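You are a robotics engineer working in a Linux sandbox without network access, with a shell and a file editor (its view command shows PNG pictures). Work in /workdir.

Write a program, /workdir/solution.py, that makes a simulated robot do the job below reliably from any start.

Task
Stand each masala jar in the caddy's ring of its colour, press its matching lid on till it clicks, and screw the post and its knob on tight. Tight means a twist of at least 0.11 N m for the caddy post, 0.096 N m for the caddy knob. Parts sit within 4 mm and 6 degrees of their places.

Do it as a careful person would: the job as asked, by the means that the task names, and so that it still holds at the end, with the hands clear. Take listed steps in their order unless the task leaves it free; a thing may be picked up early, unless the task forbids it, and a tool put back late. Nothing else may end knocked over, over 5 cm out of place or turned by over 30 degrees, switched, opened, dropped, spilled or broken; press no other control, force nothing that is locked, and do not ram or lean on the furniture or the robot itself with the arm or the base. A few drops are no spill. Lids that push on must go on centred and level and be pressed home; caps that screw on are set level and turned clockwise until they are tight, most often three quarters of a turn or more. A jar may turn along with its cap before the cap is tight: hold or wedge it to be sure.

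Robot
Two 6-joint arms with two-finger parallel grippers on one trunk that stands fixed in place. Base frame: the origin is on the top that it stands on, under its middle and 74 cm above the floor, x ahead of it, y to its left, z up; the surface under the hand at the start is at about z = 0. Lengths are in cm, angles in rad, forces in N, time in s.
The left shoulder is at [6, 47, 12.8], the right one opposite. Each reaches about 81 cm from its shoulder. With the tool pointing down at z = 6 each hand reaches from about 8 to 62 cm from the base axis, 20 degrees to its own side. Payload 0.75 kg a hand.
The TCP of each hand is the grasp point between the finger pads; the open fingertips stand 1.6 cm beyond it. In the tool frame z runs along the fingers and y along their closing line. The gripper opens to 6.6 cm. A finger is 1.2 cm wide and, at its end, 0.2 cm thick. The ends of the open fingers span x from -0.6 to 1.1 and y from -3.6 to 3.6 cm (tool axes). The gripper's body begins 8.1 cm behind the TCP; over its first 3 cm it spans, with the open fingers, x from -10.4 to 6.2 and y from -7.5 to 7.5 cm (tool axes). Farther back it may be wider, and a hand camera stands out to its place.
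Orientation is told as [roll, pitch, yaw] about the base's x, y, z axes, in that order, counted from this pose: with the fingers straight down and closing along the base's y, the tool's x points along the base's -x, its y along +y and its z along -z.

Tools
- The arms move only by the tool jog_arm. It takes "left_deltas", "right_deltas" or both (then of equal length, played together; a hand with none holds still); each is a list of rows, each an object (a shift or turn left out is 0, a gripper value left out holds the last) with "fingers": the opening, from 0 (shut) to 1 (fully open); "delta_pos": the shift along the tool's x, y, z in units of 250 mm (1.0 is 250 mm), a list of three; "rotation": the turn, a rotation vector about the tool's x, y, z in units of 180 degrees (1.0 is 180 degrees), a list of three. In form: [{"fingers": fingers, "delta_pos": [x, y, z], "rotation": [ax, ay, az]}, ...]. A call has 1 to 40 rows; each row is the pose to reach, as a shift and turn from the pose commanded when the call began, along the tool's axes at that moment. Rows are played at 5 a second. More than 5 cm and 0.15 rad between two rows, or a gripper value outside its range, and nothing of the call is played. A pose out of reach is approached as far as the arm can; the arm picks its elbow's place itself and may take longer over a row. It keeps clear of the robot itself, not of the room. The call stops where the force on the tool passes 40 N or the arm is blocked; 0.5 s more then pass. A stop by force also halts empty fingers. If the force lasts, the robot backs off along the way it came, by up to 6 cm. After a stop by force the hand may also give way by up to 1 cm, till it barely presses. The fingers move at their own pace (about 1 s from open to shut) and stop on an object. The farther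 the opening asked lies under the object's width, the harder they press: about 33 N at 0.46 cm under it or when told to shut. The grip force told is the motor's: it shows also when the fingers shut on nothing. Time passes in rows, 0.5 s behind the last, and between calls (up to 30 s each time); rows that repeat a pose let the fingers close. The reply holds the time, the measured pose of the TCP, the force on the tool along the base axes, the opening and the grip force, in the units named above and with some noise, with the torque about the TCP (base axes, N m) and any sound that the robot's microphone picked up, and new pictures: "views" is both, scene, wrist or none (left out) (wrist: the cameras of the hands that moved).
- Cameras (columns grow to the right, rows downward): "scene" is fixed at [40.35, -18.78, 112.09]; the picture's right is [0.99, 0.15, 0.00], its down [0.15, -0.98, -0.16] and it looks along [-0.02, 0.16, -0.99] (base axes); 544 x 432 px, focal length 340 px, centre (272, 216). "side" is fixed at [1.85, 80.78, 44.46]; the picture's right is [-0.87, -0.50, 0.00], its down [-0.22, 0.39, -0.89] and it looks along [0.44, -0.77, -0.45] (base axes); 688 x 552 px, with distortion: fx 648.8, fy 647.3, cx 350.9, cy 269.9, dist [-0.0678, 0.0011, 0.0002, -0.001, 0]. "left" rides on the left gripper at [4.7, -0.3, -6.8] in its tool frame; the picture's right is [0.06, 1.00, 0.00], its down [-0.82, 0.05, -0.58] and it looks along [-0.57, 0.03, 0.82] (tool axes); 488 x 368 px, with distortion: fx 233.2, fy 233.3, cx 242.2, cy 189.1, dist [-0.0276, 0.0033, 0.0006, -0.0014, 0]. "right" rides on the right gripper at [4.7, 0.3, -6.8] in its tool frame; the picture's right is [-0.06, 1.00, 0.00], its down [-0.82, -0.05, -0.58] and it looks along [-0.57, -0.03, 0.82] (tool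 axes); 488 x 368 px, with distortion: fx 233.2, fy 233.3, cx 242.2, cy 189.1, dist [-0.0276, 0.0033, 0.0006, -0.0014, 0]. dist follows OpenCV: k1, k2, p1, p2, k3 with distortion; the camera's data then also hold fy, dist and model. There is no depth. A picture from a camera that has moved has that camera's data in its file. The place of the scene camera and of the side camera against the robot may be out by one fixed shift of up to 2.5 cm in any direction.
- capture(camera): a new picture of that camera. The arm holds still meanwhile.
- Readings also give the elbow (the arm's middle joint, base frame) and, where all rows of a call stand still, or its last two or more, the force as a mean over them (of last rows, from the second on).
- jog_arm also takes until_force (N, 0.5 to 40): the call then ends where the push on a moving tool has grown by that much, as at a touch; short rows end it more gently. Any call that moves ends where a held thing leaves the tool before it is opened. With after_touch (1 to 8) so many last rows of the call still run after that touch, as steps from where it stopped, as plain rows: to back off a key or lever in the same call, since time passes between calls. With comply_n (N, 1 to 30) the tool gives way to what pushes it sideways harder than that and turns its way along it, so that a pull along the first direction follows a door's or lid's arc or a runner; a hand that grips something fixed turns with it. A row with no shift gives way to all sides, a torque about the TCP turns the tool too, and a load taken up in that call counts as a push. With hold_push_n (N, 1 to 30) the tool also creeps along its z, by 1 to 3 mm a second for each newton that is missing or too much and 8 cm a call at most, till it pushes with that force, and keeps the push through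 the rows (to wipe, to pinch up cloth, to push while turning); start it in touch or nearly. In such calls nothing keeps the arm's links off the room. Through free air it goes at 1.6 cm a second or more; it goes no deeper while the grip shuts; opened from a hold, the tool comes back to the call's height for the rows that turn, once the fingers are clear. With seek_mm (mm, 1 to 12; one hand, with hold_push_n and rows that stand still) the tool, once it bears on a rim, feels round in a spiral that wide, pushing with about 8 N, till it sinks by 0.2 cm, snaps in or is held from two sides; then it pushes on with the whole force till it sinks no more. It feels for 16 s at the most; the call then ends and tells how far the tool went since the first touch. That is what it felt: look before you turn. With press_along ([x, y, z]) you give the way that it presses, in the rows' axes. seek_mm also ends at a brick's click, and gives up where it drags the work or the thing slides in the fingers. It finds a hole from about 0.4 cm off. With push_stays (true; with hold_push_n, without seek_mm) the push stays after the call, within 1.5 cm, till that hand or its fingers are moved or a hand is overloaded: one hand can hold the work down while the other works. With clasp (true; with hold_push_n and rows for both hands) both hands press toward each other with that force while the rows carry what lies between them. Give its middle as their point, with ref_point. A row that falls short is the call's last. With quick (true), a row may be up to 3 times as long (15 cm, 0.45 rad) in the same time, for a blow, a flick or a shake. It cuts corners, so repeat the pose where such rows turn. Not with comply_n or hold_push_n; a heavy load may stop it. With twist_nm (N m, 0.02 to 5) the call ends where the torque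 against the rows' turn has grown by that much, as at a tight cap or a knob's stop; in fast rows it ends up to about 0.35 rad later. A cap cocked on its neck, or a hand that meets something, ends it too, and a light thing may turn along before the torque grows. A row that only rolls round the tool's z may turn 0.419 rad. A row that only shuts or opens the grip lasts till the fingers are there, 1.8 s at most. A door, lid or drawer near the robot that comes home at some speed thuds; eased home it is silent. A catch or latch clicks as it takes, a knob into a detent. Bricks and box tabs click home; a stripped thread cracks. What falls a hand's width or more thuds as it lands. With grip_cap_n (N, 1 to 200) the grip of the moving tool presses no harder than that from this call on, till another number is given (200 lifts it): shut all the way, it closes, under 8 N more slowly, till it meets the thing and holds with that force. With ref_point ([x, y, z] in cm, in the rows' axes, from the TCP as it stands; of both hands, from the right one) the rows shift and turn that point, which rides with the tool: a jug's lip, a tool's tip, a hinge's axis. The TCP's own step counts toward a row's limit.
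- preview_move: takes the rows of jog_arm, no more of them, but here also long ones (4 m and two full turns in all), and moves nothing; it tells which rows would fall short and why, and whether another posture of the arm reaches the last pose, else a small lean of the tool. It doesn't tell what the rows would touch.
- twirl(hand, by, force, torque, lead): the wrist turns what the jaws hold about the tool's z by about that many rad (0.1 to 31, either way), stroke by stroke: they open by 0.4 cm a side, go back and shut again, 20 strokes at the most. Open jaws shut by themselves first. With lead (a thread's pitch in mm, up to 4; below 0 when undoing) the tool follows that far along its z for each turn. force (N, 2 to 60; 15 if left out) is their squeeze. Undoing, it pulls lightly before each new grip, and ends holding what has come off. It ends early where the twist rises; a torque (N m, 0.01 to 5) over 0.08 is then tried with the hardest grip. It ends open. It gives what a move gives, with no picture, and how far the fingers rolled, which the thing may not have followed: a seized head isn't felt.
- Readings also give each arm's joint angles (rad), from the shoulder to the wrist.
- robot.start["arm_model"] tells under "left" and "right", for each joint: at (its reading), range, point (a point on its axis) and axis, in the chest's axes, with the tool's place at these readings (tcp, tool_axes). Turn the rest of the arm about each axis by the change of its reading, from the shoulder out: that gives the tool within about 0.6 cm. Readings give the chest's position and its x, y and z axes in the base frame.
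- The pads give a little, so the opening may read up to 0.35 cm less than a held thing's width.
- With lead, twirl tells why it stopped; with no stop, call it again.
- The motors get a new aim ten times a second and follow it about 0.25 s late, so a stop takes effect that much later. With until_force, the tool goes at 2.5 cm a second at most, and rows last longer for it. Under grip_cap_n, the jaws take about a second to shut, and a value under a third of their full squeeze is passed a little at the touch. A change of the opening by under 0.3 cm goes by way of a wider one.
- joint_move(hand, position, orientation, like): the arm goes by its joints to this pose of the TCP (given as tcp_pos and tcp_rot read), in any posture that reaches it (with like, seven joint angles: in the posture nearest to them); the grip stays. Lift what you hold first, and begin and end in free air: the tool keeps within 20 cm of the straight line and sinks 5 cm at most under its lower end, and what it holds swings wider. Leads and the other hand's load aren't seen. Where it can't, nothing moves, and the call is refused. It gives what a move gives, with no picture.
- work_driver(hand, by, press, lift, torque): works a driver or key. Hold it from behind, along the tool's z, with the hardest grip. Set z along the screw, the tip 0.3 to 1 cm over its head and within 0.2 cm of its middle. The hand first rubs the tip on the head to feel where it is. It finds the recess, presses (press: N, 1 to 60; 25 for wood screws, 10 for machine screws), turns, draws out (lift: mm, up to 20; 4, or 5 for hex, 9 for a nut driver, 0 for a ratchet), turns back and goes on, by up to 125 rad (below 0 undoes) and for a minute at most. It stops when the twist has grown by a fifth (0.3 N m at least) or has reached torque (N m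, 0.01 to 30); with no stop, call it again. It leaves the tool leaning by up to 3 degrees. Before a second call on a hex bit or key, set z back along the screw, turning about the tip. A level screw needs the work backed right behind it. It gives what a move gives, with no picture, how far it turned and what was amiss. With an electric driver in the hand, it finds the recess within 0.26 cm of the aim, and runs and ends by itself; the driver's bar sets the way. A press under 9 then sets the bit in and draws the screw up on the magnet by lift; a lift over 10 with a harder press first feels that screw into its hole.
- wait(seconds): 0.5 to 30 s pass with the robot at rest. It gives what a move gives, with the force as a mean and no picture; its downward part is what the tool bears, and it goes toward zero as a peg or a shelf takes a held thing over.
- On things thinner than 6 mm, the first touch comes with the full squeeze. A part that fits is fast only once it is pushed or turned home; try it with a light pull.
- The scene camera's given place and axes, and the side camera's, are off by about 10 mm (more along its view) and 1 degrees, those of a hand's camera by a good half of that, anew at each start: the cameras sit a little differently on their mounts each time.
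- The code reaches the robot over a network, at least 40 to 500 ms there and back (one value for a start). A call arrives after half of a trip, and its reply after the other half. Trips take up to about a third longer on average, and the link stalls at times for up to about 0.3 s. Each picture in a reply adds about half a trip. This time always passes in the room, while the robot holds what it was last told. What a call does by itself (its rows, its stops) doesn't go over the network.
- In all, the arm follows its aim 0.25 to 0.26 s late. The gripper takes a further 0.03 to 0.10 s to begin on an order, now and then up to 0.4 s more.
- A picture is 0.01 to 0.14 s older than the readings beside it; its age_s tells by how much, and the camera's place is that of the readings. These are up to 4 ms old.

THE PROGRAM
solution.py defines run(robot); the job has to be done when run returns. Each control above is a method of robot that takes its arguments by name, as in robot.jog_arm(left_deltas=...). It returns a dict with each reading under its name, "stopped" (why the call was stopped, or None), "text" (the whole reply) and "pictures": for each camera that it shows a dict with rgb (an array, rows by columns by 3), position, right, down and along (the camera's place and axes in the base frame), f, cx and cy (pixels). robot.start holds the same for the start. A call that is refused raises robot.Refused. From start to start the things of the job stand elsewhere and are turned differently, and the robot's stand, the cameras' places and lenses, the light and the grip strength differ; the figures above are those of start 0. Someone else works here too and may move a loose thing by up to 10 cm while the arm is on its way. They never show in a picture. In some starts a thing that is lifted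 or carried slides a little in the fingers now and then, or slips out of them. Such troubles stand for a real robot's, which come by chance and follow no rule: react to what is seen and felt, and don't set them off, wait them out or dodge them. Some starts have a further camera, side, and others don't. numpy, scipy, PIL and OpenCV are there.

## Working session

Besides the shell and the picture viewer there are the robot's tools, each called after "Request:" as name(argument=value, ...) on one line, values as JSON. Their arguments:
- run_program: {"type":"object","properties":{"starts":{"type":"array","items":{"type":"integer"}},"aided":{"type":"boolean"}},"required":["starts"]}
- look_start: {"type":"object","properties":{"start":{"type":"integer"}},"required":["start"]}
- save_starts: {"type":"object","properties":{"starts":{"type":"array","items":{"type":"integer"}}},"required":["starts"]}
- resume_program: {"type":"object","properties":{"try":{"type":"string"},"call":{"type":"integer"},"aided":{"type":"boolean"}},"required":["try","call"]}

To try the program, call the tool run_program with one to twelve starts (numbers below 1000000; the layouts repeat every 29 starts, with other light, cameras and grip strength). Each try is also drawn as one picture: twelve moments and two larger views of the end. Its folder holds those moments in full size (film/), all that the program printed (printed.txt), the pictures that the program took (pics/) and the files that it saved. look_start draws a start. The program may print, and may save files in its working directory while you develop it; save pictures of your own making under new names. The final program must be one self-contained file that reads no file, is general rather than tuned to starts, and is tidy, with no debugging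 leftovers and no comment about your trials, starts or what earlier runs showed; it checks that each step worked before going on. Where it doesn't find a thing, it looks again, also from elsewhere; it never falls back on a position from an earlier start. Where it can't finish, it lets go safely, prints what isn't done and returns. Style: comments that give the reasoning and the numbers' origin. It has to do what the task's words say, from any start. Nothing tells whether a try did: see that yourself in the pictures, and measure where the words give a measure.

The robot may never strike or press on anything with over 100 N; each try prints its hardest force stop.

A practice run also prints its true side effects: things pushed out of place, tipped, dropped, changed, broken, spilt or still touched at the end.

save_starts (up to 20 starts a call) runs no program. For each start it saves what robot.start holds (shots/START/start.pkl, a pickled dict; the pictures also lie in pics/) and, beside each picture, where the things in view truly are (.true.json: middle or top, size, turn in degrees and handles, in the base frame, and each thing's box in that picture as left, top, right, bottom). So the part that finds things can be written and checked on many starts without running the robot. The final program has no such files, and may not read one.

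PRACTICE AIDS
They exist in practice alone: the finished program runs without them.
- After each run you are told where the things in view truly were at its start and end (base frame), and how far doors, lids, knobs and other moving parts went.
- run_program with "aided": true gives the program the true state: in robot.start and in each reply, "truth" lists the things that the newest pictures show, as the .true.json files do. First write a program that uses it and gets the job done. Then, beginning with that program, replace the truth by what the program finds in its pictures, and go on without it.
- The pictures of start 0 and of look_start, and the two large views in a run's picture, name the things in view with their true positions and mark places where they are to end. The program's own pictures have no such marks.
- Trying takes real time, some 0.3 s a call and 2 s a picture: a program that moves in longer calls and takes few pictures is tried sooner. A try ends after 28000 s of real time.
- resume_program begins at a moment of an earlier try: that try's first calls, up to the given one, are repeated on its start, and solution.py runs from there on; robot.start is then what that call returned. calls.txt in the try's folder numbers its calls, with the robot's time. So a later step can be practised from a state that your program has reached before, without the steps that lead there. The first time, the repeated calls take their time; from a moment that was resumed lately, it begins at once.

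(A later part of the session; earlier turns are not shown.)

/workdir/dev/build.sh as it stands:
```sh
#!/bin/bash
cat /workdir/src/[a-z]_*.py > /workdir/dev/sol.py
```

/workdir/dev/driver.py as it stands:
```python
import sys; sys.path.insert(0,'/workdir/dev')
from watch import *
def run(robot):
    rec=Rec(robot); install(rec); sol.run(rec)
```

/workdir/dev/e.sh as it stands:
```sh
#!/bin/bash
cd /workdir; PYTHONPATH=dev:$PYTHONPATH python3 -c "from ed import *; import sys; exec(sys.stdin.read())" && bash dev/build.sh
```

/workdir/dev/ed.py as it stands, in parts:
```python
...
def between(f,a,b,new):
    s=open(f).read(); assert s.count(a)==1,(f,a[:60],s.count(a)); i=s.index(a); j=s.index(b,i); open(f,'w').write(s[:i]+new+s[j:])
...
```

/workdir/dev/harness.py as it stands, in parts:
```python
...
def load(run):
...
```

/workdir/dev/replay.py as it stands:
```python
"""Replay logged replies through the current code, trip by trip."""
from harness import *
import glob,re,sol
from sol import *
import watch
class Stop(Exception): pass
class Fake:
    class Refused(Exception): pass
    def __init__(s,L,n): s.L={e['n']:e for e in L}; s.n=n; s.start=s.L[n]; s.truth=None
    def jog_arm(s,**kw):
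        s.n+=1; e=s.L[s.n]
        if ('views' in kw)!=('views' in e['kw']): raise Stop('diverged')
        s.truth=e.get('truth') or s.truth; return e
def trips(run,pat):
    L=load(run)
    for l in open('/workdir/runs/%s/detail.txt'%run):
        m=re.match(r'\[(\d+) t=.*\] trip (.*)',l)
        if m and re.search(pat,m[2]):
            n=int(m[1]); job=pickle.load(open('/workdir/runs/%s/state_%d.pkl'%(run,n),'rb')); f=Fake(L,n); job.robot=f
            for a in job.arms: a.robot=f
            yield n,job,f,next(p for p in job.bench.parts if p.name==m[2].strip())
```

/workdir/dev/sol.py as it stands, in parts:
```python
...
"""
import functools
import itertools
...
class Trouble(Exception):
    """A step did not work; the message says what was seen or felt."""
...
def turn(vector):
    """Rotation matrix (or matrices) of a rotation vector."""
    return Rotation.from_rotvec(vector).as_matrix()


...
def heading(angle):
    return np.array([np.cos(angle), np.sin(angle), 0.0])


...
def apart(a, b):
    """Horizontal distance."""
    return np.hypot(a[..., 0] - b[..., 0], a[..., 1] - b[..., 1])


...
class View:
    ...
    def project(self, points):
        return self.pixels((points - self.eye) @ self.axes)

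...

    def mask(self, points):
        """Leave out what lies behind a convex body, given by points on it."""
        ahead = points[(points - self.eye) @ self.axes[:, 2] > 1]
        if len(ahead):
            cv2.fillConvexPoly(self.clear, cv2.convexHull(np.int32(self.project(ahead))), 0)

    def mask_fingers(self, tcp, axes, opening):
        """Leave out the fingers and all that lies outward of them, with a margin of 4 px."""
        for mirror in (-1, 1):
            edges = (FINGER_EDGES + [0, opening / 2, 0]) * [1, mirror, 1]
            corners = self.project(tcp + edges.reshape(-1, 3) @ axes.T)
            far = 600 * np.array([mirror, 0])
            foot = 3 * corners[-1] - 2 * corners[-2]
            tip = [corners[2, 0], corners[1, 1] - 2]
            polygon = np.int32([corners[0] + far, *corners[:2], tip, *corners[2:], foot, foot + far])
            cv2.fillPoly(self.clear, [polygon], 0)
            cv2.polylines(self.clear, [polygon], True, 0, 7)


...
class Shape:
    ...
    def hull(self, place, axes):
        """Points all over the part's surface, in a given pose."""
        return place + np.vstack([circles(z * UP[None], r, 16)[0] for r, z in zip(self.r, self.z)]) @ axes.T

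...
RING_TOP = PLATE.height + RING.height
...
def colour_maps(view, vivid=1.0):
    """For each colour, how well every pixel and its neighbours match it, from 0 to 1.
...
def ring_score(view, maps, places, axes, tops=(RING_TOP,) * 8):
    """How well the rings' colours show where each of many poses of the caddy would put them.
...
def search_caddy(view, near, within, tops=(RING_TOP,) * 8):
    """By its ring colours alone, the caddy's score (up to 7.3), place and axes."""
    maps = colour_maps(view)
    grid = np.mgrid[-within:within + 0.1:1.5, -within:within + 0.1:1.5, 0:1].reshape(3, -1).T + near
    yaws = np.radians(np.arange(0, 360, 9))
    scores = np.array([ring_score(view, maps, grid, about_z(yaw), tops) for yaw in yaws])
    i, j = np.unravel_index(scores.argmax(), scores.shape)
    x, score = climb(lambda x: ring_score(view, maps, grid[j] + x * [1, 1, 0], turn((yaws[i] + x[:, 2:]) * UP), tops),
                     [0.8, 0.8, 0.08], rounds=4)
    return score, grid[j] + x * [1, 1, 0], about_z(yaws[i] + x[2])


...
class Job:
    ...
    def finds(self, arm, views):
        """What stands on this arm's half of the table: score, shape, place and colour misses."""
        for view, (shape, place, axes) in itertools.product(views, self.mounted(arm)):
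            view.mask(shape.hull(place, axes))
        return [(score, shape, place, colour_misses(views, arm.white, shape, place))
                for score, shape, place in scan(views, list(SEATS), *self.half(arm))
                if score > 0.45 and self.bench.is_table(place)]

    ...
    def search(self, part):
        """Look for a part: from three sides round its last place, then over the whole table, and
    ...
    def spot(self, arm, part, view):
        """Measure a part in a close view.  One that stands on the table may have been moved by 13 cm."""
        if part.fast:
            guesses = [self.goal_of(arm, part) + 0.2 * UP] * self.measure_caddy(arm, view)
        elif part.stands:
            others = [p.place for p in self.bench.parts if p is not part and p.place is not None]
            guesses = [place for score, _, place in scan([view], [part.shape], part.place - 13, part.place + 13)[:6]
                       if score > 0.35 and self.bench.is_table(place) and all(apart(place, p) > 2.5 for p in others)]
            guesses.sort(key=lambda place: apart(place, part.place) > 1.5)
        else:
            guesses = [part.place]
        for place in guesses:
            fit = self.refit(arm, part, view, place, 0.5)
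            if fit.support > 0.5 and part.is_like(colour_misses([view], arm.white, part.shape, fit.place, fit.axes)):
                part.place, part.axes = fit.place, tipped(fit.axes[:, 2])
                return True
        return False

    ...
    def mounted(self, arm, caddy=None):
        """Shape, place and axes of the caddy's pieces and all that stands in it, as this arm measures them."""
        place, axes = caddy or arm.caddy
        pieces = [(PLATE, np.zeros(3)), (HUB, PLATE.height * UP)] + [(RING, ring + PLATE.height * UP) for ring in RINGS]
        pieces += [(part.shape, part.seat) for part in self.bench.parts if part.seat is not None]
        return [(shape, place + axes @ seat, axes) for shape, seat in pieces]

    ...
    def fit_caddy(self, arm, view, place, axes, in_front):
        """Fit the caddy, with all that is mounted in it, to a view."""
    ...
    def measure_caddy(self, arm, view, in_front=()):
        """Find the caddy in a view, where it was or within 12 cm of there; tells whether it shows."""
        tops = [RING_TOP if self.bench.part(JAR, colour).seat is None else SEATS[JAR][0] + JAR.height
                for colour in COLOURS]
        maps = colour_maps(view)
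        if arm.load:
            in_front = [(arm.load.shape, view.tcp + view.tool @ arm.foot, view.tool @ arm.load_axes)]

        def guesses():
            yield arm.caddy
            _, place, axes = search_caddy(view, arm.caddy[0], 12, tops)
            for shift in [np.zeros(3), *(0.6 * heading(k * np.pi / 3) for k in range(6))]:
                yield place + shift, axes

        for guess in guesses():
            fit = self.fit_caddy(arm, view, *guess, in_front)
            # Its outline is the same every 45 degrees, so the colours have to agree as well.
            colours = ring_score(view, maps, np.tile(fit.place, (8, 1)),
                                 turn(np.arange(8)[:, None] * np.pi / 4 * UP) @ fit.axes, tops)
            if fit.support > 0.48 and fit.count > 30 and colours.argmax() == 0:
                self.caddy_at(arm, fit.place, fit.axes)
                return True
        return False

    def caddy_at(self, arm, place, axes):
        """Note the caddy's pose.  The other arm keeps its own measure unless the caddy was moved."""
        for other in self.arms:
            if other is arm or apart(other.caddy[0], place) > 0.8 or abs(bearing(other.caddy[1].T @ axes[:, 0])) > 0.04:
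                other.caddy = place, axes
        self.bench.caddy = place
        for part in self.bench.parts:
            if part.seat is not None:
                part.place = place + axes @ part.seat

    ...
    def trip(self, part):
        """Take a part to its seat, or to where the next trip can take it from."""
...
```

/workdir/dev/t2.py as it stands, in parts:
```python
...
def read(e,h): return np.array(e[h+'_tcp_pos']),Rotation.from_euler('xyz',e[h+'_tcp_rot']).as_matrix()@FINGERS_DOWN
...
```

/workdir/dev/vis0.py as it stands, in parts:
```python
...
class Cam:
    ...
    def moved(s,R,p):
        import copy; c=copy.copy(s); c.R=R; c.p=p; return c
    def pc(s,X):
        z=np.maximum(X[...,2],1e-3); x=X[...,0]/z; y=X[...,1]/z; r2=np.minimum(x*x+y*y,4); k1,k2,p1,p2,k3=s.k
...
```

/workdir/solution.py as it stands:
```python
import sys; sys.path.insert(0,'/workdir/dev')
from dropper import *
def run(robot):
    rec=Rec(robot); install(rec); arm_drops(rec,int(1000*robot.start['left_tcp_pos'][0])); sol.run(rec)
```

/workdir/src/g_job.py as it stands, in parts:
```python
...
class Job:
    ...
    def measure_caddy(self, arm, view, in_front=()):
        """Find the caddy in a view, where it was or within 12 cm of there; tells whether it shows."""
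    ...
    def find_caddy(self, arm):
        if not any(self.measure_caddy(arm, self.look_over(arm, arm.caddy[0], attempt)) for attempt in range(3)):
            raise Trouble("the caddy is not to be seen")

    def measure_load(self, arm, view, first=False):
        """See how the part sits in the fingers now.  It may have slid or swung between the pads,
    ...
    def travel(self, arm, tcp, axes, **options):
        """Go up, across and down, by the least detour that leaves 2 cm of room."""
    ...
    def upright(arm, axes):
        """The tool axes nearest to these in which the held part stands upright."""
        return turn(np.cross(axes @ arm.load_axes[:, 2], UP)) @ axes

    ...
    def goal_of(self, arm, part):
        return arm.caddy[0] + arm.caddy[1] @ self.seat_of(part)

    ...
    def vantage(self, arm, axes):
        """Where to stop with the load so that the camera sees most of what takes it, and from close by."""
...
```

```bash
cd /workdir; cat dev/harness.py; cat > dev/t41.py <<'EOF'
from replay import *
run='039_start114'
L=load(run)
rs=sol.ring_score
def ring(view,maps,places,axes,tops=(RING_TOP,)*8):
    r=rs(view,maps,places,axes,tops)
    if sys._getframe(1).f_code.co_name=='measure_caddy': print('   colours',np.round(r,2))
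    return r
sol.ring_score=ring
for n,job,f,part in trips(run,'lid'):
    for p in job.bench.parts: p.lost=False; p.trips=0
    print(n,part.name)
    try: job.trip(part)
    except (Stop,Trouble,KeyError) as e: print('  ',repr(e))
EOF
cd dev; time python3 t41.py 2>&1 | tail -50
```

```text
import sys,os,pickle,time,copy
sys.path.insert(0,'/workdir/dev')
import numpy as np, sol
np.set_printoptions(precision=2,suppress=True,linewidth=200)
class Rec:
    """robot proxy: counts and logs the calls"""
    def __init__(s,robot,n=0):
        s._r=robot; s.start=robot.start; s.Refused=robot.Refused; s.n=n; s.tag=''; s.f=None; s.tx=open('replies.txt','w'); s.dump('start',{},robot.start); s.truth=robot.start.get('truth')
    def dump(s,name,kw,r):
        e=dict(r); e.update(call=name,kw=kw,tag=s.tag,n=s.n)
        if s.f is None or s.f.tell()>30e6: s.f=open('log%04d.pkl'%s.n,'wb')
        pickle.dump(e,s.f); s.f.flush()
        k={a:(len(b) if a.endswith('deltas') else b) for a,b in kw.items()}
        h='left' if 'left_deltas' in kw or kw.get('hand')=='left' else 'right'
        extra=[l for l in r['text'].split('\n') if not l.startswith(('left_','right_','chest','t:','left joints','right joints'))] if name!='start' else []
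        s.tx.write('%d t=%s %s %s %s | %s %s F%s T%s w%s g%s | %s\n'%(s.n,r.get('t'),s.tag,name,k,r.get(h+'_tcp_pos'),r.get(h+'_tcp_rot'),r.get(h+'_force'),r.get(h+'_ft_torque'),r.get(h+'_width'),r.get(h+'_grip_force'),' / '.join(extra))); s.tx.flush()
    def __getattr__(s,name):
        if name.startswith('__'): raise AttributeError(name)
        f=getattr(s._r,name)
        def call(**kw):
            s.n+=1; r=f(**kw); s.dump(name,kw,r); s.truth=r.get('truth') or s.truth; return r
        return call
    def __reduce__(s): return (str,('robot',))
def checkpoint(rec,state,name=''):
    pickle.dump(state,open('state_%d.pkl'%rec.n,'wb')); print('checkpoint',rec.n,name,flush=True)
def restore(robot,run,n):
    return Rec(robot,n),pickle.load(open('/workdir/runs/%s/state_%d.pkl'%(run,n),'rb'))
def load(run):
    import glob; out=[]
    for name in sorted(glob.glob('/workdir/runs/%s/log*.pkl'%run)):
        f=open(name,'rb')
        while True:
            try: out.append(pickle.load(f))
            except Exception: break
    return out
188 blue lid
   colours [0.66 0.01 0.   0.   0.03 0.01 0.4  0.69]
   colours [1.29 0.22 0.01 0.   0.   0.   0.   0.15]
   colours [1.28 0.17 0.01 0.   0.   0.   0.   0.15]
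   colours [0.95 0.13 0.02 0.   0.   0.   0.   0.17]
   colours [1.14 0.31 0.01 0.   0.   0.   0.   0.14]
   colours [1.18 0.29 0.   0.   0.   0.   0.   0.12]
   colours [1.14 0.33 0.   0.   0.   0.   0.   0.12]
   colours [1.11 0.18 0.01 0.   0.   0.   0.   0.19]
   colours [1.31 0.23 0.31 0.28 0.35 0.21 0.05 0.02]
   Trouble('the caddy did not show where it was')
205 blue lid
   colours [0.56 0.   0.   0.   0.   0.01 0.03 0.  ]
   colours [1.78 0.   0.02 0.   0.01 0.01 0.04 0.  ]
220 yellow lid
   colours [1.44 0.18 0.13 0.12 0.01 0.04 0.   0.02]
   colours [1.77 0.   0.04 0.   0.   0.   0.   0.  ]
239 red lid
   colours [0.65 0.   0.   0.01 0.01 0.   0.08 0.  ]
   colours [1.63 0.   0.   0.   0.02 0.   0.08 0.  ]
258 purple lid
   colours [1.02 0.   0.01 0.   0.   0.   0.   0.  ]
   colours [2.26 0.   0.01 0.01 0.02 0.   0.03 0.  ]
273 orange lid
   colours [0.78 0.   0.02 0.   0.04 0.   0.01 0.02]
   colours [1.59 0.   0.   0.   0.11 0.   0.01 0.  ]
294 green lid
   colours [0.97 0.02 0.   0.   0.01 0.   0.01 0.  ]
   colours [3.13 0.01 0.02 0.   0.06 0.   0.01 0.  ]
309 white lid
321 white lid
   colours [2.18 0.03 0.08 0.   0.02 0.   0.02 0.  ]
   colours [2.94 0.   0.01 0.   0.02 0.   0.06 0.  ]
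337 pink lid
   colours [1.18 0.54 0.07 0.   0.03 0.   0.01 0.  ]
   colours [3.09 0.   0.03 0.   0.01 0.   0.01 0.  ]
real	0m33.103s
user	0m32.929s
sys	0m0.229s
```

```bash
cd /workdir; dev/e.sh <<'EOF'
sub(G,"colours.argmax() == 0:","colours[0] > 0.6 * colours.max():")
EOF
cat > dev/t42.py <<'EOF'
import re,glob,sys
for run in sorted(glob.glob('/workdir/runs/03[689]_*')):
    L=open(run+'/detail.txt').read().split('\n'); name=''; out=[]; inb=False
    for i,l in enumerate(L):
        m=re.match(r'\[(\d+) t=.*\] (\w+) (.*)',l)
        if m:
            if m[2]=='trip': name=m[3]
            inb=m[2]=='bring_over'; k=0
        if inb and 'fit fit_caddy' in l and 'load' in L[i-1]:
            k+=1
            if k>=2:
                mm=re.search(r'\[(\d+)\] fit fit_caddy: d \[(.*?)\].*sup (\S+) n (\d+)',l)
                if float(mm[3])<0.55: out.append('%s#%s %s/%s'%(name.strip(),mm[1],mm[3],mm[4]))
    print(run[-12:],out)
EOF
python3 dev/t42.py
```

```text
036_start103 []
036_start108 []
036_start109 []
036_start110 []
038_start111 []
038_start112 []
038_start113 []
038_start121 []
039_start114 ['post#360 0.47/174', 'knob#446 0.52/299']
039_start115 []
039_start116 []
039_start117 ['blue jar#39 0.28/64']
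```

```bash
cd /workdir; sed -n '/trip blue jar/,/trip [a-z]* jar/p' runs/039_start117/detail.txt | cut -c1-200 | head -70
```

```text
[30 t=90.0] trip blue jar
[30 t=90.0] plan blue jar
  plan right lean 0.18 yaws 0.75 0.88 from [ 31.593 -23.093   0.2  ] wait None
[30 t=90.0] pick right blue jar 
  [31] fit spot: d [-0.09  -0.111  0.258] turn [ 0. -0. -0.] sup 0.88 n 94 sd [0.091 0.072 0.23 ]
  [33] steer r 0.09 t -0.03 z -0.09 ang 0.011 F [1.5, 0.1, 2.0]
  [33] fit pick: d [0.043 0.013 0.056] turn [ 0. -0. -0.] sup 0.91 n 96 sd [0.06  0.051 0.107]
  [34] steer r 0.09 t -0.03 z 0.08 ang 0.011 F [-0.2, 0.0, 1.9]
  [35] steer r -0.03 t -0.05 z -0.02 ang 0.010 F [-0.2, 0.6, 2.2]
  width 5.42 grip 22.9
[36 t=106.0] bring_over right 
  [37] load: d [-0.012 -0.026  0.059] turn [ 0.237  1.095 -0.   ] foot [ 1.228 -0.026  5.987] at [37.949  3.051  8.704]
  [37] fit fit_caddy: d [-0.359 -0.417 -0.819] turn [-0.    -0.     0.243] sup 0.80 n 194 sd [0.048 0.045 0.111]
  [37] fit bring_over: d [-0.006 -0.002  0.005] turn [-0. -0. -0.] sup 0.77 n 89 sd [0.097 0.062 0.202]
  [39] steer r 0.14 t -0.07 z -0.47 ang 0.004 F [7.0, 8.1, 0.2]
  [39] load: d [ 0.007  0.013 -0.004] turn [-0.006  0.069  0.   ] foot [ 1.235 -0.012  5.984] at [42.691 -2.198  2.644]
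  [39] fit fit_caddy: d [ 0.44  -0.058 -0.018] turn [-0.    -0.     0.256] sup 0.28 n 64 sd [0.066 0.096 0.127]
  [40] steer r 0.12 t -0.03 z 0.24 ang 0.003 F [8.4, 9.0, 0.3]
  [41] steer r 0.11 t -0.02 z 0.00 ang 0.005 F [7.4, 8.2, 0.3]
  [42] steer r -0.06 t 0.01 z 0.10 ang 0.003 F [8.2, 9.5, 0.9]
[42 t=117.0] stand_jar right  
  [43] steer r -0.00 t 0.05 z 0.42 ang 0.006 F [5.7, 6.2, 1.8]
  [44] steer r 0.21 t 0.07 z 0.28 ang 0.019 F [7.5, 8.3, 3.2]
  [45] steer r 0.21 t 0.07 z 0.51 ang 0.019 F [2.4, 2.0, 2.1]
  [46] steer r -0.18 t 0.07 z 0.29 ang 0.006 F [-0.9, 0.3, 0.5]
  [47] steer r -0.13 t 0.07 z -0.08 ang 0.006 F [-2.8, -2.5, 0.6]
  [48] steer r -0.07 t 0.08 z 0.37 ang 0.006 F [-3.6, -3.6, 4.1]
  [49] steer r 0.26 t -0.01 z 0.41 ang 0.009 F [-3.1, -3.9, 7.0]
  [50] steer r 0.28 t 0.14 z -0.98 ang 0.011 F [1.5, 2.7, 4.5]
  [51] steer r 0.23 t 0.14 z 0.51 ang 0.018 F [6.1, 9.0, 9.2]
  [52] steer r -0.35 t 0.04 z -0.84 ang 0.013 F [-3.6, -2.3, 0.2]
  [53] steer r -0.18 t 0.02 z 0.44 ang 0.012 F [-5.5, -5.1, 4.9]
  [54] steer r 0.09 t -0.04 z 0.40 ang 0.009 F [-4.3, -4.2, 8.1]
  [55] steer r 0.27 t -0.22 z -1.05 ang 0.008 F [2.6, 4.0, 5.3]
  [56] steer r 0.23 t -0.20 z 0.51 ang 0.009 F [6.0, 8.0, 9.1]
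  [57] steer r 0.14 t 0.01 z -0.98 ang 0.009 F [8.8, 9.1, 4.5]
  [58] steer r 0.01 t 0.00 z 0.56 ang 0.007 F [7.4, 9.9, 8.4]
  TROUBLE in stand_jar the blue jar rests on its ring's rim
  TROUBLE in trip the blue jar rests on its ring's rim
[58 t=132.6] recover
[60 t=134.6] put_down right  
  [61] load: d [-1.038 -0.021  0.067] turn [  0.013 -10.643  -0.   ] foot [ 0.197 -0.034  6.051] at [13.215  1.193  3.002]
  [62] steer r -0.21 t -0.06 z 0.02 ang 0.037 F [-0.4, -5.5, -0.8]
  [63] steer r 0.12 t -0.09 z 0.01 ang 0.008 F [-1.0, -6.5, -0.3]
  [64] steer r 0.09 t -0.02 z 0.26 ang 0.010 F [0.4, -1.7, 1.6]
  [66] fit spot: d [-0.045 -0.075 -0.099] turn [ 0. -0. -0.] sup 0.98 n 105 sd [0.048 0.079 0.176]
[66 t=144.2] trip blue jar
```

View /workdir/runs/039_start117/ov/039.jpg

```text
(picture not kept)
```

```bash
cd /workdir; cat > dev/t42.py <<'EOF'
import re,glob,sys,numpy as np
np.set_printoptions(precision=2,suppress=True,linewidth=200)
for run in sorted(glob.glob('/workdir/runs/03[689]_*')):
    L=open(run+'/detail.txt').read().split('\n'); name=''; out={1:[],2:[]}; inb=False
    for i,l in enumerate(L):
        m=re.match(r'\[(\d+) t=.*\] (\w+) (.*)',l)
        if m:
            if m[2]=='trip': name=m[3]
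            inb=m[2]=='bring_over'; k=0
        if inb and 'fit fit_caddy' in l and 'load' in L[i-1]:
            k+=1
            mm=re.search(r'\[(\d+)\] fit fit_caddy: d \[(.*?)\].*sup (\S+) n (\d+)',l)
            out[min(k,2)].append([float(x) for x in mm[2].split()])
    a,b=np.array(out[1]),np.array(out[2])
    print(run[-12:],'first sd',a.std(0),'max',np.abs(a).max(0),' final sd',b.std(0),'max',np.abs(b).max(0))
EOF
python3 dev/t42.py; grep -n "fit_caddy" runs/039_start117/detail.txt | cut -c1-130 | head -30; sed -n 36,42p runs/039_start117/replies.txt | cut -c1-400
```

```text
14:  [37] fit fit_caddy: d [-0.359 -0.417 -0.819] turn [-0.    -0.     0.243] sup 0.80 n 194 sd [0.048 0.045 0.111]
18:  [39] fit fit_caddy: d [ 0.44  -0.058 -0.018] turn [-0.    -0.     0.256] sup 0.28 n 64 sd [0.066 0.096 0.127]
60:  [73] fit fit_caddy: d [0.372 0.634 0.851] turn [ 0.    -0.    -0.177] sup 0.75 n 214 sd [0.045 0.06  0.105]
64:  [75] fit fit_caddy: d [-0.058 -0.026 -0.036] turn [ 0.    -0.    -0.076] sup 0.73 n 158 sd [0.036 0.056 0.083]
77:  [87] fit fit_caddy: d [-0.059 -0.004 -0.016] turn [ 0.    -0.    -0.028] sup 0.70 n 217 sd [0.037 0.053 0.086]
93:  [94] fit fit_caddy: d [-0.156 -0.142 -0.077] turn [ 0.     0.    -0.092] sup 0.75 n 164 sd [0.066 0.052 0.098]
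97:  [96] fit fit_caddy: d [0.074 0.154 0.021] turn [0.    0.    0.332] sup 0.74 n 139 sd [0.053 0.053 0.078]
106:  [104] fit fit_caddy: d [ 0.069  0.163 -0.019] turn [-0.     0.     0.458] sup 0.75 n 156 sd [0.057 0.066 0.098]
108:  [105] fit fit_caddy: d [ 0.026 -0.034  0.102] turn [-0.    -0.    -0.096] sup 0.75 n 263 sd [0.05  0.064 0.11 ]
110:  [106] fit fit_caddy: d [0.141 0.021 0.039] turn [-0.   -0.   -0.21] sup 0.79 n 243 sd [0.063 0.061 0.115]
143:  [127] fit fit_caddy: d [ 0.019 -0.047 -0.017] turn [-0.   -0.    0.01] sup 0.73 n 302 sd [0.036 0.04  0.091]
147:  [129] fit fit_caddy: d [-0.041 -0.042 -0.008] turn [ 0.     0.    -0.141] sup 0.65 n 172 sd [0.035 0.042 0.089]
160:  [141] fit fit_caddy: d [-0.022 -0.045 -0.052] turn [-0.   -0.   -0.03] sup 0.74 n 333 sd [0.031 0.042 0.091]
176:  [149] fit fit_caddy: d [ 0.049 -0.048 -0.034] turn [ 0.    -0.     0.098] sup 0.73 n 263 sd [0.081 0.04  0.137]
180:  [151] fit fit_caddy: d [-0.039  0.052  0.035] turn [ 0.    -0.     0.028] sup 0.81 n 230 sd [0.043 0.042 0.075]
191:  [161] fit fit_caddy: d [-0.027  0.021  0.022] turn [ 0.    -0.    -0.048] sup 0.84 n 426 sd [0.041 0.032 0.083]
207:  [168] fit fit_caddy: d [-0.028 -0.014 -0.008] turn [-0.    0.   -0.07] sup 0.81 n 291 sd [0.053 0.061 0.119]
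211:  [170] fit fit_caddy: d [ 0.028  0.018 -0.021] turn [-0.     0.     0.104] sup 0.82 n 396 sd [0.029 0.031 0.055]
220:  [178] fit fit_caddy: d [ 0.007  0.042 -0.009] turn [-0.     0.     0.068] sup 0.82 n 535 sd [0.03  0.033 0.071]
236:  [186] fit fit_caddy: d [-0.146 -0.158 -0.081] turn [-0.     0.     0.003] sup 0.71 n 287 sd [0.098 0.036 0.143]
240:  [188] fit fit_caddy: d [0.023 0.069 0.001] turn [-0.     0.    -0.014] sup 0.65 n 155 sd [0.046 0.037 0.081]
253:  [200] fit fit_caddy: d [-0.028  0.075  0.048] turn [-0.     0.    -0.174] sup 0.68 n 286 sd [0.048 0.029 0.088]
286:  [221] fit fit_caddy: d [0.097 0.019 0.02 ] turn [ 0.    -0.     0.009] sup 0.71 n 285 sd [0.035 0.035 0.077]
290:  [223] fit fit_caddy: d [ 0.112  0.036 -0.031] turn [-0.     0.    -0.049] sup 0.69 n 306 sd [0.029 0.035 0.057]
298:  [230] fit fit_caddy: d [ 0.078  0.046 -0.039] turn [-0.     0.     0.032] sup 0.71 n 479 sd [0.029 0.034 0.073]
316:  [239] fit fit_caddy: d [-0.04  -0.156 -0.109] turn [0.    0.    0.078] sup 0.65 n 247 sd [0.061 0.074 0.14 ]
320:  [241] fit fit_caddy: d [0.014 0.079 0.108] turn [-0.    -0.    -0.047] sup 0.66 n 208 sd [0.037 0.048 0.069]
328:  [248] fit fit_caddy: d [-0.012  0.062  0.077] turn [-0.    -0.    -0.102] sup 0.68 n 326 sd [0.032 0.047 0.093]
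344:  [256] fit fit_caddy: d [0.034 0.026 0.054] turn [-0.    -0.    -0.216] sup 0.81 n 246 sd [0.041 0.058 0.102]
348:  [258] fit fit_caddy: d [ 0.013  0.013 -0.026] turn [ 0.    -0.     0.041] sup 0.75 n 173 sd [0.043 0.062 0.122]
35 t=104.4 pick jog_arm {'right_deltas': 1} | [31.21, -24.56, 6.28] [-0.033, -0.127, 0.835] F[-0.2, 0.6, 2.2] T[-0.07, 0.11, 0.02] w6.63 g0.0 | 
36 t=106.0 pick jog_arm {'right_deltas': 1} | [31.27, -24.53, 6.22] [-0.033, -0.134, 0.836] F[0.3, -0.1, 7.7] T[-0.1, 0.18, -0.04] w5.42 g22.9 | 
37 t=109.8 bring_over jog_arm {'right_deltas': 14, 'views': 'wrist'} | [38.15, 1.9, 14.39] [-0.045, -0.103, 0.944] F[3.8, 6.2, 0.2] T[-0.08, 0.08, 0.0] w5.42 g22.9 | 
38 t=112.0 bring_over jog_arm {'right_deltas': 6} | [42.46, -3.91, 8.72] [-0.038, -0.129, 0.951] F[1.0, 1.4, -0.5] T[-0.11, 0.04, 0.02] w5.42 g22.8 | 
39 t=113.4 bring_over jog_arm {'right_deltas': 3, 'views': 'wrist'} | [42.55, -3.61, 8.27] [-0.036, -0.15, 0.955] F[7.0, 8.1, 0.2] T[-0.12, 0.06, -0.02] w5.42 g22.8 | 
40 t=115.0 bring_over jog_arm {'right_deltas': 1} | [42.5, -3.63, 8.27] [-0.037, -0.156, 0.955] F[8.4, 9.0, 0.3] T[-0.11, 0.05, -0.01] w5.42 g22.6 | 
41 t=115.9 bring_over jog_arm {'right_deltas': 1} | [42.47, -3.65, 8.27] [-0.037, -0.159, 0.956] F[7.4, 8.2, 0.3] T[-0.09, 0.07, -0.02] w5.42 g22.8 | 
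numpy/_core/_methods.py:222: RuntimeWarning: Degrees of freedom <= 0 for slice
  ret = _var(a, axis=axis, dtype=dtype, out=out, ddof=ddof,
numpy/_core/_methods.py:180: RuntimeWarning: invalid value encountered in divide
  arrmean = um.true_divide(arrmean, div, out=arrmean,
numpy/_core/_methods.py:214: RuntimeWarning: invalid value encountered in scalar divide
  ret = ret.dtype.type(ret / rcount)
Traceback (most recent call last):
  File "/workdir/dev/t42.py", line 15, in <module>
    print(run[-12:],'first sd',a.std(0),'max',np.abs(a).max(0),' final sd',b.std(0),'max',np.abs(b).max(0))
                                                                                          ~~~~~~~~~~~~~^^^
ValueError: zero-size array to reduction operation maximum which has no identity
```

View /workdir/runs/039_start117/ov/037.jpg

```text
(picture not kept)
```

```bash
cd /workdir; dev/e.sh <<'EOF'
between(G,"        planned = self.goal_of(arm, part)\n        view = self.travel(arm, *self.vantage","        # Jars have 2 mm of play",
'''        view = self.travel(arm, *self.vantage(arm, axes), look=True)
        load = self.measure_load(arm, view, first=True)
        if not self.follow_caddy(arm, view):
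            self.find_caddy(arm)
            raise Trouble("the caddy did not show where it was")
''')
between(G,"            # The calibration shifts by up to 4 mm with the posture;","            axes = self.upright(arm, axes)\n            if np.linalg.norm(arm.foot - foot)",
'''            self.measure_load(arm, view)
            # The calibration shifts by some millimetres with the posture; the caddy shows by how much.
            if self.follow_caddy(arm, view):
                goal = arm.caddy[0] + arm.caddy[1] @ seat
''')
sub(G,"    def bring_over(self, arm, axes):",'''    def follow_caddy(self, arm, view):
        """Measure the caddy round the held part.  The trip's plan holds for small changes only."""
        planned, shows = self.goal_of(arm, arm.load), self.measure_caddy(arm, view)
        if apart(self.goal_of(arm, arm.load), planned) > 2.5:
            raise Trouble("the caddy has been moved")
        return shows

    def bring_over(self, arm, axes):''')
EOF
sed -n '/def follow_caddy/,/def bear_down/p' src/g_job.py
cat > dev/t41.py <<'EOF'
from replay import *
run=sys.argv[1]
fc=sol.Job.fit_caddy
def f2(self,arm,view,place,axes,in_front):
    f=fc(self,arm,view,place,axes,in_front); print('    ',self.robot.n,f.place,'%.2f %d'%(f.support,f.count)); return f
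sol.Job.fit_caddy=f2
for n,job,f,part in trips(run,sys.argv[2]):
    for p in job.bench.parts: p.lost=False; p.trips=0
    print(n,part.name)
    try: job.trip(part)
    except (Stop,Trouble,KeyError) as e: print('  ',repr(e))
EOF
cd dev; python3 t41.py 039_start117 "blue jar"; python3 t41.py 039_start114 "blue lid|post|knob"
```

```text
    def follow_caddy(self, arm, view):
        """Measure the caddy round the held part.  The trip's plan holds for small changes only."""
        planned, shows = self.goal_of(arm, arm.load), self.measure_caddy(arm, view)
        if apart(self.goal_of(arm, arm.load), planned) > 2.5:
            raise Trouble("the caddy has been moved")
        return shows

    def bring_over(self, arm, axes):
        """Carry the held part to just above its seat; returns the seat's place and the tool's axes."""
        part = arm.load
        _, entry, carried, _ = SEATS[part.shape]
        view = self.travel(arm, *self.vantage(arm, axes), look=True)
        load = self.measure_load(arm, view, first=True)
        if not self.follow_caddy(arm, view):
            self.find_caddy(arm)
            raise Trouble("the caddy did not show where it was")
        # Jars have 2 mm of play in their rings, so what takes the part is measured by itself.
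        (shape, place, _), others = self.base_of(arm, part)
        fit = fit_outline([view], shape.outline, place, LEVEL, [0.2, 0.2, 0.03, 0, 0, 0],
                          (8, 6, 4, 3, 2, 2), self.hiding([*others, load]))
        goal = self.goal_of(arm, part) + (fit.place - place) * [1, 1, 0] * (fit.support > 0.45)
        seat, axes = arm.caddy[1].T @ (goal - arm.caddy[0]), self.upright(arm, axes)
        arm.move(*(arm.within_reach(goal * [1, 1, 0] + height * UP - axes @ arm.foot, axes)
                   for height in np.linspace(carried, goal[2] + entry + 2, 4)[[0, 0, 1, 2, 3]]))
        for _ in range(3):   # once more if the part has slid on the way down
            foot, view = arm.foot, arm.steer(arm.foot, goal + (entry + 1.1) * UP, axes, look=True)
            self.measure_load(arm, view)
            # The calibration shifts by some millimetres with the posture; the caddy shows by how much.
            if self.follow_caddy(arm, view):
                goal = arm.caddy[0] + arm.caddy[1] @ seat
            axes = self.upright(arm, axes)
            if np.linalg.norm(arm.foot - foot) < 0.3:
                break
        arm.steer(arm.foot, goal + (entry + 0.4) * UP, axes)
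        arm.centre(arm.foot, goal, axes, 0.06 if part.shape in THREADS else 0.1)
        return goal, axes

    @staticmethod
    def bear_down(arm, over, axes, floor, push=5):
30 blue jar
     37 [33.479 -2.3   -0.791] 0.80 194
     39 [33.918 -2.359 -0.809] 0.28 64
     39 [39.743 -3.636 -0.756] 0.22 57
     39 [40.303 -3.523 -1.1  ] 0.19 50
     39 [40.145 -3.37  -1.026] 0.19 50
     39 [39.756 -3.328 -1.281] 0.20 54
     39 [39.325 -3.765 -1.31 ] 0.11 30
     39 [39.477 -4.251 -0.926] 0.13 34
     39 [40.217 -3.587 -0.866] 0.19 53
   Trouble("the blue jar rests on its ring's rim")
66 blue jar
     73 [33.851 -1.666  0.06 ] 0.75 214
     75 [33.793 -1.692  0.024] 0.73 158
     87 [33.792 -1.671  0.045] 0.71 220
188 blue lid
     196 [40.51   3.572  0.011] 0.63 118
   Stop('diverged')
205 blue lid
     213 [40.473  3.564 -0.029] 0.71 91
     215 [40.444  3.571  0.021] 0.59 91
     220 [40.439  3.584  0.039] 0.58 122
351 post
     358 [40.444  3.464  0.066] 0.66 367
     360 [40.437  3.552  0.055] 0.47 174
     360 [40.435  3.551  0.054] 0.46 175
     360 [40.437  3.553  0.052] 0.45 166
     360 [40.432  3.549  0.065] 0.48 183
     360 [40.029  3.806  0.447] 0.23 90
     360 [39.936  3.209  0.251] 0.23 88
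     360 [39.957  3.19   0.254] 0.25 91
     360 [40.402  3.537  0.383] 0.42 148
     423 [40.174  3.875 -0.032] 0.53 216
423 knob
436 knob
     444 [40.206  3.801  0.119] 0.58 342
     446 [40.172  3.812  0.049] 0.52 298
     523 [40.159  3.815  0.05 ] 0.65 447
```

```bash
cd /workdir; dev/e.sh <<'EOF'
between(G,"        maps = colour_maps(view)\n        if arm.load:","    def caddy_at(",
'''        if arm.load:
            in_front = [(arm.load.shape, view.tcp + view.tool @ arm.foot, view.tool @ arm.load_axes)]
        behind = view.without(in_front)
        maps = colour_maps(behind)
        for moved, k in itertools.product((False, True), range(7)):
            if k == 0:
                place, axes = search_caddy(behind, arm.caddy[0], 12, tops)[1:] if moved else arm.caddy
            # Beyond 5 mm the edges lie outside the search windows, so six places round it are tried too.
            fit = self.fit_caddy(arm, view, place + 0.7 * (k > 0) * heading(k * np.pi / 3), axes, in_front)
            # Its outline is the same every 45 degrees, so the colours have to agree as well.
            colours = ring_score(view, maps, np.tile(fit.place, (8, 1)),
                                 turn(np.arange(8)[:, None] * np.pi / 4 * UP) @ fit.axes, tops)
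            if fit.support > 0.45 and fit.count > 30 and colours[0] > 0.6 * colours.max():
                self.caddy_at(arm, fit.place, fit.axes)
                return True
        return False

''')
between(B,"    def mask(self, points):","    def mask_fingers(",
'''    def without(self, things):
        """The same view, less what lies behind some things: each a shape, its place and its axes."""
        view = copy.copy(self)
        view.clear = self.clear.copy()
        for shape, place, axes in things:
            points = shape.hull(place, axes)
            ahead = points[(points - self.eye) @ self.axes[:, 2] > 1]
            if len(ahead):
                cv2.fillConvexPoly(view.clear, cv2.convexHull(np.int32(self.project(ahead))), 0)
        return view

''')
sub(G,'''        for view, (shape, place, axes) in itertools.product(views, self.mounted(arm)):
            view.mask(shape.hull(place, axes))
''','''        views = [view.without(self.mounted(arm)) for view in views]
''')
sub(A,"import functools","import copy\nimport functools")
EOF
grep -n "\.mask(" src/*.py; cd dev; python3 t41.py 039_start117 "blue jar"; python3 t41.py 039_start114 "blue lid|post|knob"
```

```text
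30 blue jar
     37 [33.479 -2.3   -0.791] 0.80 194
     39 [33.918 -2.359 -0.809] 0.28 64
     39 [33.778 -1.702  0.001] 0.69 144
   Trouble('the right arm fell short of its aim')
66 blue jar
     73 [33.851 -1.666  0.06 ] 0.75 214
     75 [33.793 -1.692  0.024] 0.73 158
     87 [33.792 -1.671  0.045] 0.71 220
188 blue lid
     196 [40.51   3.572  0.011] 0.63 118
   Stop('diverged')
205 blue lid
     213 [40.473  3.564 -0.029] 0.71 91
     215 [40.444  3.571  0.021] 0.59 91
     220 [40.439  3.584  0.039] 0.58 122
351 post
     358 [40.444  3.464  0.066] 0.66 367
     360 [40.437  3.552  0.055] 0.47 174
     423 [40.174  3.874 -0.031] 0.53 215
423 knob
436 knob
     444 [40.206  3.801  0.119] 0.58 342
     446 [40.172  3.812  0.049] 0.52 298
     523 [40.159  3.815  0.05 ] 0.65 447
```

```bash
cd /workdir; cp dev/driver.py solution.py; rm -rf tmp/src_041; cp -r src tmp/src_041; df -h /workdir | tail -1; du -sh runs
```

```text
/dev/vda        252G  5.8G   76G   8% /
3.8G	runs
```

Request:
run_program(starts=[147,148,120,122])

```text
start 147: the program ran to its end; ended at 1237 s after 561 calls; force stops 0; side effects: none; picture: runs/041_start147/film.png
truly, at the start (base frame, cm): spice caddy middle [39.6, -6.5, 1.5], turned -90.0 degrees; masala jar middle [14.7, -20.1, 3.2], turned -104.0 degrees; masala jar middle [39.0, 17.3, 3.6], turned 126.0 degrees; masala jar middle [38.3, 31.9, 3.6], turned 75.0 degrees; masala jar middle [41.3, -37.5, 3.6], turned 57.0 degrees; masala jar middle [41.0, 47.6, 3.2], turned 117.0 degrees; masala jar middle [26.1, -60.6, 3.2], turned 83.0 degrees; masala jar middle [16.1, 25.9, 3.2], turned 73.0 degrees; masala jar middle [46.9, -25.5, 3.6], turned -170.0 degrees; masala jar lid middle [27.3, 24.0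, 1.9], turned -90.0 degrees; masala jar lid middle [38.7, -56.3, 1.5], turned -84.0 degrees; masala jar lid middle [27.9, -26.9, 1.9], turned 13.0 degrees; masala jar lid middle [25.2, 43.0, 1.5], turned -15.0 degrees; masala jar lid middle [30.8, -38.3, 1.9], turned -154.0 degrees; masala jar lid middle [27.3, 33.5, 1.9], turned -90.0 degrees; masala jar lid middle [38.3, -26.1, 1.9], turned 91.0 degrees
truly, at the end (base frame, cm): spice caddy middle [39.6, -6.5, 1.5], turned -90.0 degrees; masala jar middle [48.8, -6.5, 4.4], turned -102.0 degrees; masala jar middle [46.2, -12.9, 4.4], turned 33.0 degrees; masala jar middle [39.5, -15.6, 4.4], turned -15.0 degrees; masala jar middle [33.1, -12.9, 4.4], turned 163.0 degrees; masala jar middle [30.4, -6.5, 4.4], turned 29.0 degrees; masala jar middle [33.3, -0.1, 4.4], turned 66.0 degrees; masala jar middle [39.6, 2.4, 4.4], turned 87.0 degrees; masala jar middle [46.0, 0.0, 4.4], turned -148.0 degrees; masala jar lid middle [48.8, -6.5, 8.6], turned -150.0 degrees; masala jar lid middle [46.2, -12.9, 8.6], turned -28.0 degrees; masala jar lid middle [39.5, -15.6, 8.6], turned 11.0 degrees; masala jar lid middle [33.1, -12.9, 8.6], turned -105.0 degrees; masala jar lid middle [30.4, -6.5, 8.6], turned -115.0 degrees; masala jar lid middle [33.3, -0.1, 8.6], turned -117.0 degrees; masala jar lid middle [39.6, 2.4, 8.6], turned 117.0 degrees
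Trying again: the right arm fell short of its aim.
Trying again: the fingers shut to 0.0 cm, which is not the knob's width.
Trying again: no hand can get at the knob and its seat.
Trying again: no hand can get at the knob and its seat.
Trying again: no hand can get at the knob and its seat.
Trying again: no hand can get at the knob and its seat.
Trying again: no hand can get at the knob and its seat.
Trying again: no hand can get at the knob and its seat.
Not done: knob.

start 148: the program ran to its end; ended at 1021 s after 524 calls; force stops 0; side effects: none; picture: runs/041_start148/film.png
truly, at the start (base frame, cm): spice caddy middle [39.6, 3.5, 1.5], turned -90.0 degrees; masala jar middle [35.7, -35.3, 3.6], turned -23.0 degrees; masala jar middle [61.1, 32.6, 3.2], turned 30.0 degrees; masala jar middle [37.8, 27.7, 3.6], turned -43.0 degrees; masala jar middle [46.9, -27.0, 3.6], turned 30.0 degrees; masala jar middle [38.9, 56.6, 3.2], turned -95.0 degrees; masala jar middle [34.3, -46.4, 3.2], turned 155.0 degrees; masala jar middle [47.9, 39.2, 3.6], turned 1.0 degrees; masala jar middle [46.9, -17.5, 3.6], turned -170.0 degrees; masala jar lid middle [26.4, 55.0, 1.5], turned 129.0 degrees; masala jar lid middle [27.3, -27.0, 1.9], turned -90.0 degrees; masala jar lid middle [14.8, -21.2, 1.5], turned 32.0 degrees; masala jar lid middle [15.0, 33.2, 1.5], turned 36.0 degrees; masala jar lid middle [44.5, -36.6, 1.9], turned 2.0 degrees; masala jar lid middle [33.2, 43.1, 1.9], turned 170.0 degrees; masala jar lid middle [17.7, 8.1, 1.5], turned 30.0 degrees
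truly, at the end (base frame, cm): spice caddy middle [39.2, 4.1, 1.5], turned -92.0 degrees; masala jar middle [48.3, 3.9, 4.4], turned -6.0 degrees; masala jar middle [45.4, -2.4, 4.4], turned -39.0 degrees; masala jar middle [38.9, -5.1, 4.4], turned -40.0 degrees; masala jar middle [32.7, -2.1, 4.4], turned 10.0 degrees; masala jar middle [30.0, 4.3, 4.4], turned -167.0 degrees; masala jar middle [32.8, 10.7, 4.4], turned -143.0 degrees; masala jar middle [39.5, 13.2, 4.4], turned -33.0 degrees; masala jar middle [45.7, 10.3, 4.4], turned -80.0 degrees; masala jar lid middle [48.3, 3.9, 8.6], turned 61.0 degrees; masala jar lid middle [45.4, -2.4, 8.6], turned -87.0 degrees; masala jar lid middle [38.9, -5.1, 8.6], turned 12.0 degrees; masala jar lid middle [32.7, -2.1, 8.6], turned -90.0 degrees; masala jar lid middle [30.0, 4.3, 8.6], turned 49.0 degrees; masala jar lid middle [32.8, 10.7, 8.6], turned 123.0 degrees; masala jar lid middle [39.5, 13.2, 8.6], turned 58.0 degrees
Trying again: the left arm fell short of its aim.
Done: jars, lids, post and knob are in place.

start 120: the program ran to its end; ended at 1115 s after 515 calls; force stops 0; side effects: none; picture: runs/041_start120/film.png
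truly, at the start (base frame, cm): spice caddy middle [38.1, 3.9, 1.5], turned -88.0 degrees; masala jar middle [31.2, -18.9, 3.6], turned -179.0 degrees; masala jar middle [44.5, 45.8, 3.6], turned -111.0 degrees; masala jar middle [32.2, 36.6, 3.6], turned -18.0 degrees; masala jar middle [44.5, -29.7, 3.6], turned 89.0 degrees; masala jar middle [32.1, 56.2, 3.2], turned -88.0 degrees; masala jar middle [44.6, -49.0, 3.2], turned -125.0 degrees; masala jar middle [30.9, 27.2, 3.6], turned 142.0 degrees; masala jar middle [42.1, -17.1, 3.6], turned -170.0 degrees; masala jar lid middle [21.5, 39.2, 1.9], turned -10.0 degrees; masala jar lid middle [23.7, -33.5, 1.9], turned -105.0 degrees; masala jar lid middle [13.3, -31.5, 1.5], turned 67.0 degrees; masala jar lid middle [33.6, 46.0, 1.9], turned -98.0 degrees; masala jar lid middle [32.3, -26.7, 1.9], turned -90.0 degrees; masala jar lid middle [23.9, 47.4, 1.9], turned -98.0 degrees; masala jar lid middle [22.5, -17.3, 1.9], turned -90.0 degrees
truly, at the end (base frame, cm): spice caddy middle [37.9, 4.1, 1.5], turned -90.0 degrees; masala jar middle [47.0, 4.1, 4.4], turned -177.0 degrees; masala jar middle [44.4, -2.5, 4.4], turned 167.0 degrees; masala jar middle [38.0, -5.0, 4.4], turned -17.0 degrees; masala jar middle [31.5, -2.3, 4.4], turned 72.0 degrees; masala jar middle [28.8, 4.2, 4.4], turned -170.0 degrees; masala jar middle [31.5, 10.6, 4.4], turned -48.0 degrees; masala jar middle [38.0, 13.1, 4.4], turned 131.0 degrees; masala jar middle [44.4, 10.4, 4.4], turned -100.0 degrees; masala jar lid middle [47.0, 4.1, 8.6], turned 90.0 degrees; masala jar lid middle [44.4, -2.5, 8.6], turned -167.0 degrees; masala jar lid middle [38.0, -5.0, 8.6], turned -28.0 degrees; masala jar lid middle [31.5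, -2.3, 8.6], turned -163.0 degrees; masala jar lid middle [28.8, 4.2, 8.6], turned -64.0 degrees; masala jar lid middle [31.5, 10.6, 8.6], turned -157.0 degrees; masala jar lid middle [38.0, 13.1, 8.6], turned -46.0 degrees
Done: jars, lids, post and knob are in place.

start 122: the program ran to its end; ended at 1058 s after 511 calls; force stops 0; side effects: none; picture: runs/041_start122/film.png
truly, at the start (base frame, cm): spice caddy middle [38.3, 3.8, 1.5], turned -92.0 degrees; masala jar middle [47.3, -32.7, 3.6], turned 17.0 degrees; masala jar middle [16.8, 13.1, 3.2], turned 76.0 degrees; masala jar middle [64.2, 45.7, 3.2], turned 49.0 degrees; masala jar middle [64.3, -23.9, 3.2], turned 175.0 degrees; masala jar middle [22.8, 52.2, 3.2], turned 23.0 degrees; masala jar middle [12.4, -27.3, 3.2], turned -119.0 degrees; masala jar middle [58.2, 31.2, 3.2], turned -75.0 degrees; masala jar middle [46.9, -17.5, 3.6], turned -170.0 degrees; masala jar lid middle [35.8, 27.2, 1.9], turned -25.0 degrees; masala jar lid middle [28.7, -33.4, 1.9], turned 157.0 degrees; masala jar lid middle [38.6, -49.7, 1.5], turned 75.0 degrees; masala jar lid middle [43.0, 43.8, 1.9], turned 128.0 degrees; masala jar lid middle [38.3, -32.3, 1.9], turned -5.0 degrees; masala jar lid middle [27.3, 43.5, 1.9], turned -90.0 degrees; masala jar lid middle [27.3, -17.5, 1.9], turned -90.0 degrees
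truly, at the end (base frame, cm): spice caddy middle [38.2, 4.0, 1.5], turned -93.0 degrees; masala jar middle [47.3, 3.4, 4.4], turned 45.0 degrees; masala jar middle [44.2, -2.7, 4.4], turned 46.0 degrees; masala jar middle [37.7, -5.2, 4.4], turned 25.0 degrees; masala jar middle [31.5, -2.1, 4.4], turned 123.0 degrees; masala jar middle [29.1, 4.5, 4.4], turned -60.0 degrees; masala jar middle [32.0, 10.8, 4.4], turned 123.0 degrees; masala jar middle [38.8, 13.0, 4.4], turned -36.0 degrees; masala jar middle [45.0, 10.2, 4.4], turned -95.0 degrees; masala jar lid middle [47.3, 3.4, 8.6], turned -42.0 degrees; masala jar lid middle [44.2, -2.7, 8.6], turned 176.0 degrees; masala jar lid middle [37.7, -5.2, 8.6], turned 73.0 degrees; masala jar lid middle [31.5, -2.1, 8.6], turned 79.0 degrees; masala jar lid middle [29.1, 4.5, 8.6], turned 33.0 degrees; masala jar lid middle [32.0, 10.8, 8.6], turned -136.0 degrees; masala jar lid middle [38.8, 13.0, 8.6], turned -37.0 degrees
Done: jars, lids, post and knob are in place.
```

```bash
cd /workdir; grep -n "TROUBLE in trip" runs/041_start147/detail.txt runs/041_start148/detail.txt | cut -c1-150; grep -n "out of reach" runs/041_start14[78]/replies.txt | cut -c1-600
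```

```text
runs/041_start147/detail.txt:660:  TROUBLE in trip the right arm fell short of its aim
runs/041_start147/detail.txt:738:  TROUBLE in trip the fingers shut to 0.0 cm, which is not the knob's width
runs/041_start147/detail.txt:746:  TROUBLE in trip no hand can get at the knob and its seat
runs/041_start147/detail.txt:754:  TROUBLE in trip no hand can get at the knob and its seat
runs/041_start147/detail.txt:762:  TROUBLE in trip no hand can get at the knob and its seat
runs/041_start147/detail.txt:770:  TROUBLE in trip no hand can get at the knob and its seat
runs/041_start147/detail.txt:778:  TROUBLE in trip no hand can get at the knob and its seat
runs/041_start147/detail.txt:786:  TROUBLE in trip no hand can get at the knob and its seat
runs/041_start148/detail.txt:683:  TROUBLE in trip the left arm fell short of its aim
runs/041_start147/replies.txt:458:457 t=825.4 pick jog_arm {'right_deltas': 10, 'views': 'wrist'} | [62.96, -38.38, 25.5] [0.024, -0.764, 1.313] F[-2.7, 0.2, 0.5] T[-0.03, -0.09, -0.1] w6.58 g0.1 | right hand out of reach, approached as far as the arm can: row 6 (row 6: the arm is stretched; short by 1.2 cm and 0.0 rad)
runs/041_start148/replies.txt:501:500 t=983.0 screw jog_arm {'left_deltas': 3, 'views': 'wrist'} | [39.46, 3.85, 16.18] [-0.009, 0.026, 1.129] F[-1.1, 1.0, -0.8] T[-0.05, -0.04, 0.03] w6.38 g0.0 | left hand out of reach, approached as far as the arm can: row 1 (row 1: the arm is stretched; short by 0.0 cm and 0.052 rad)
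```

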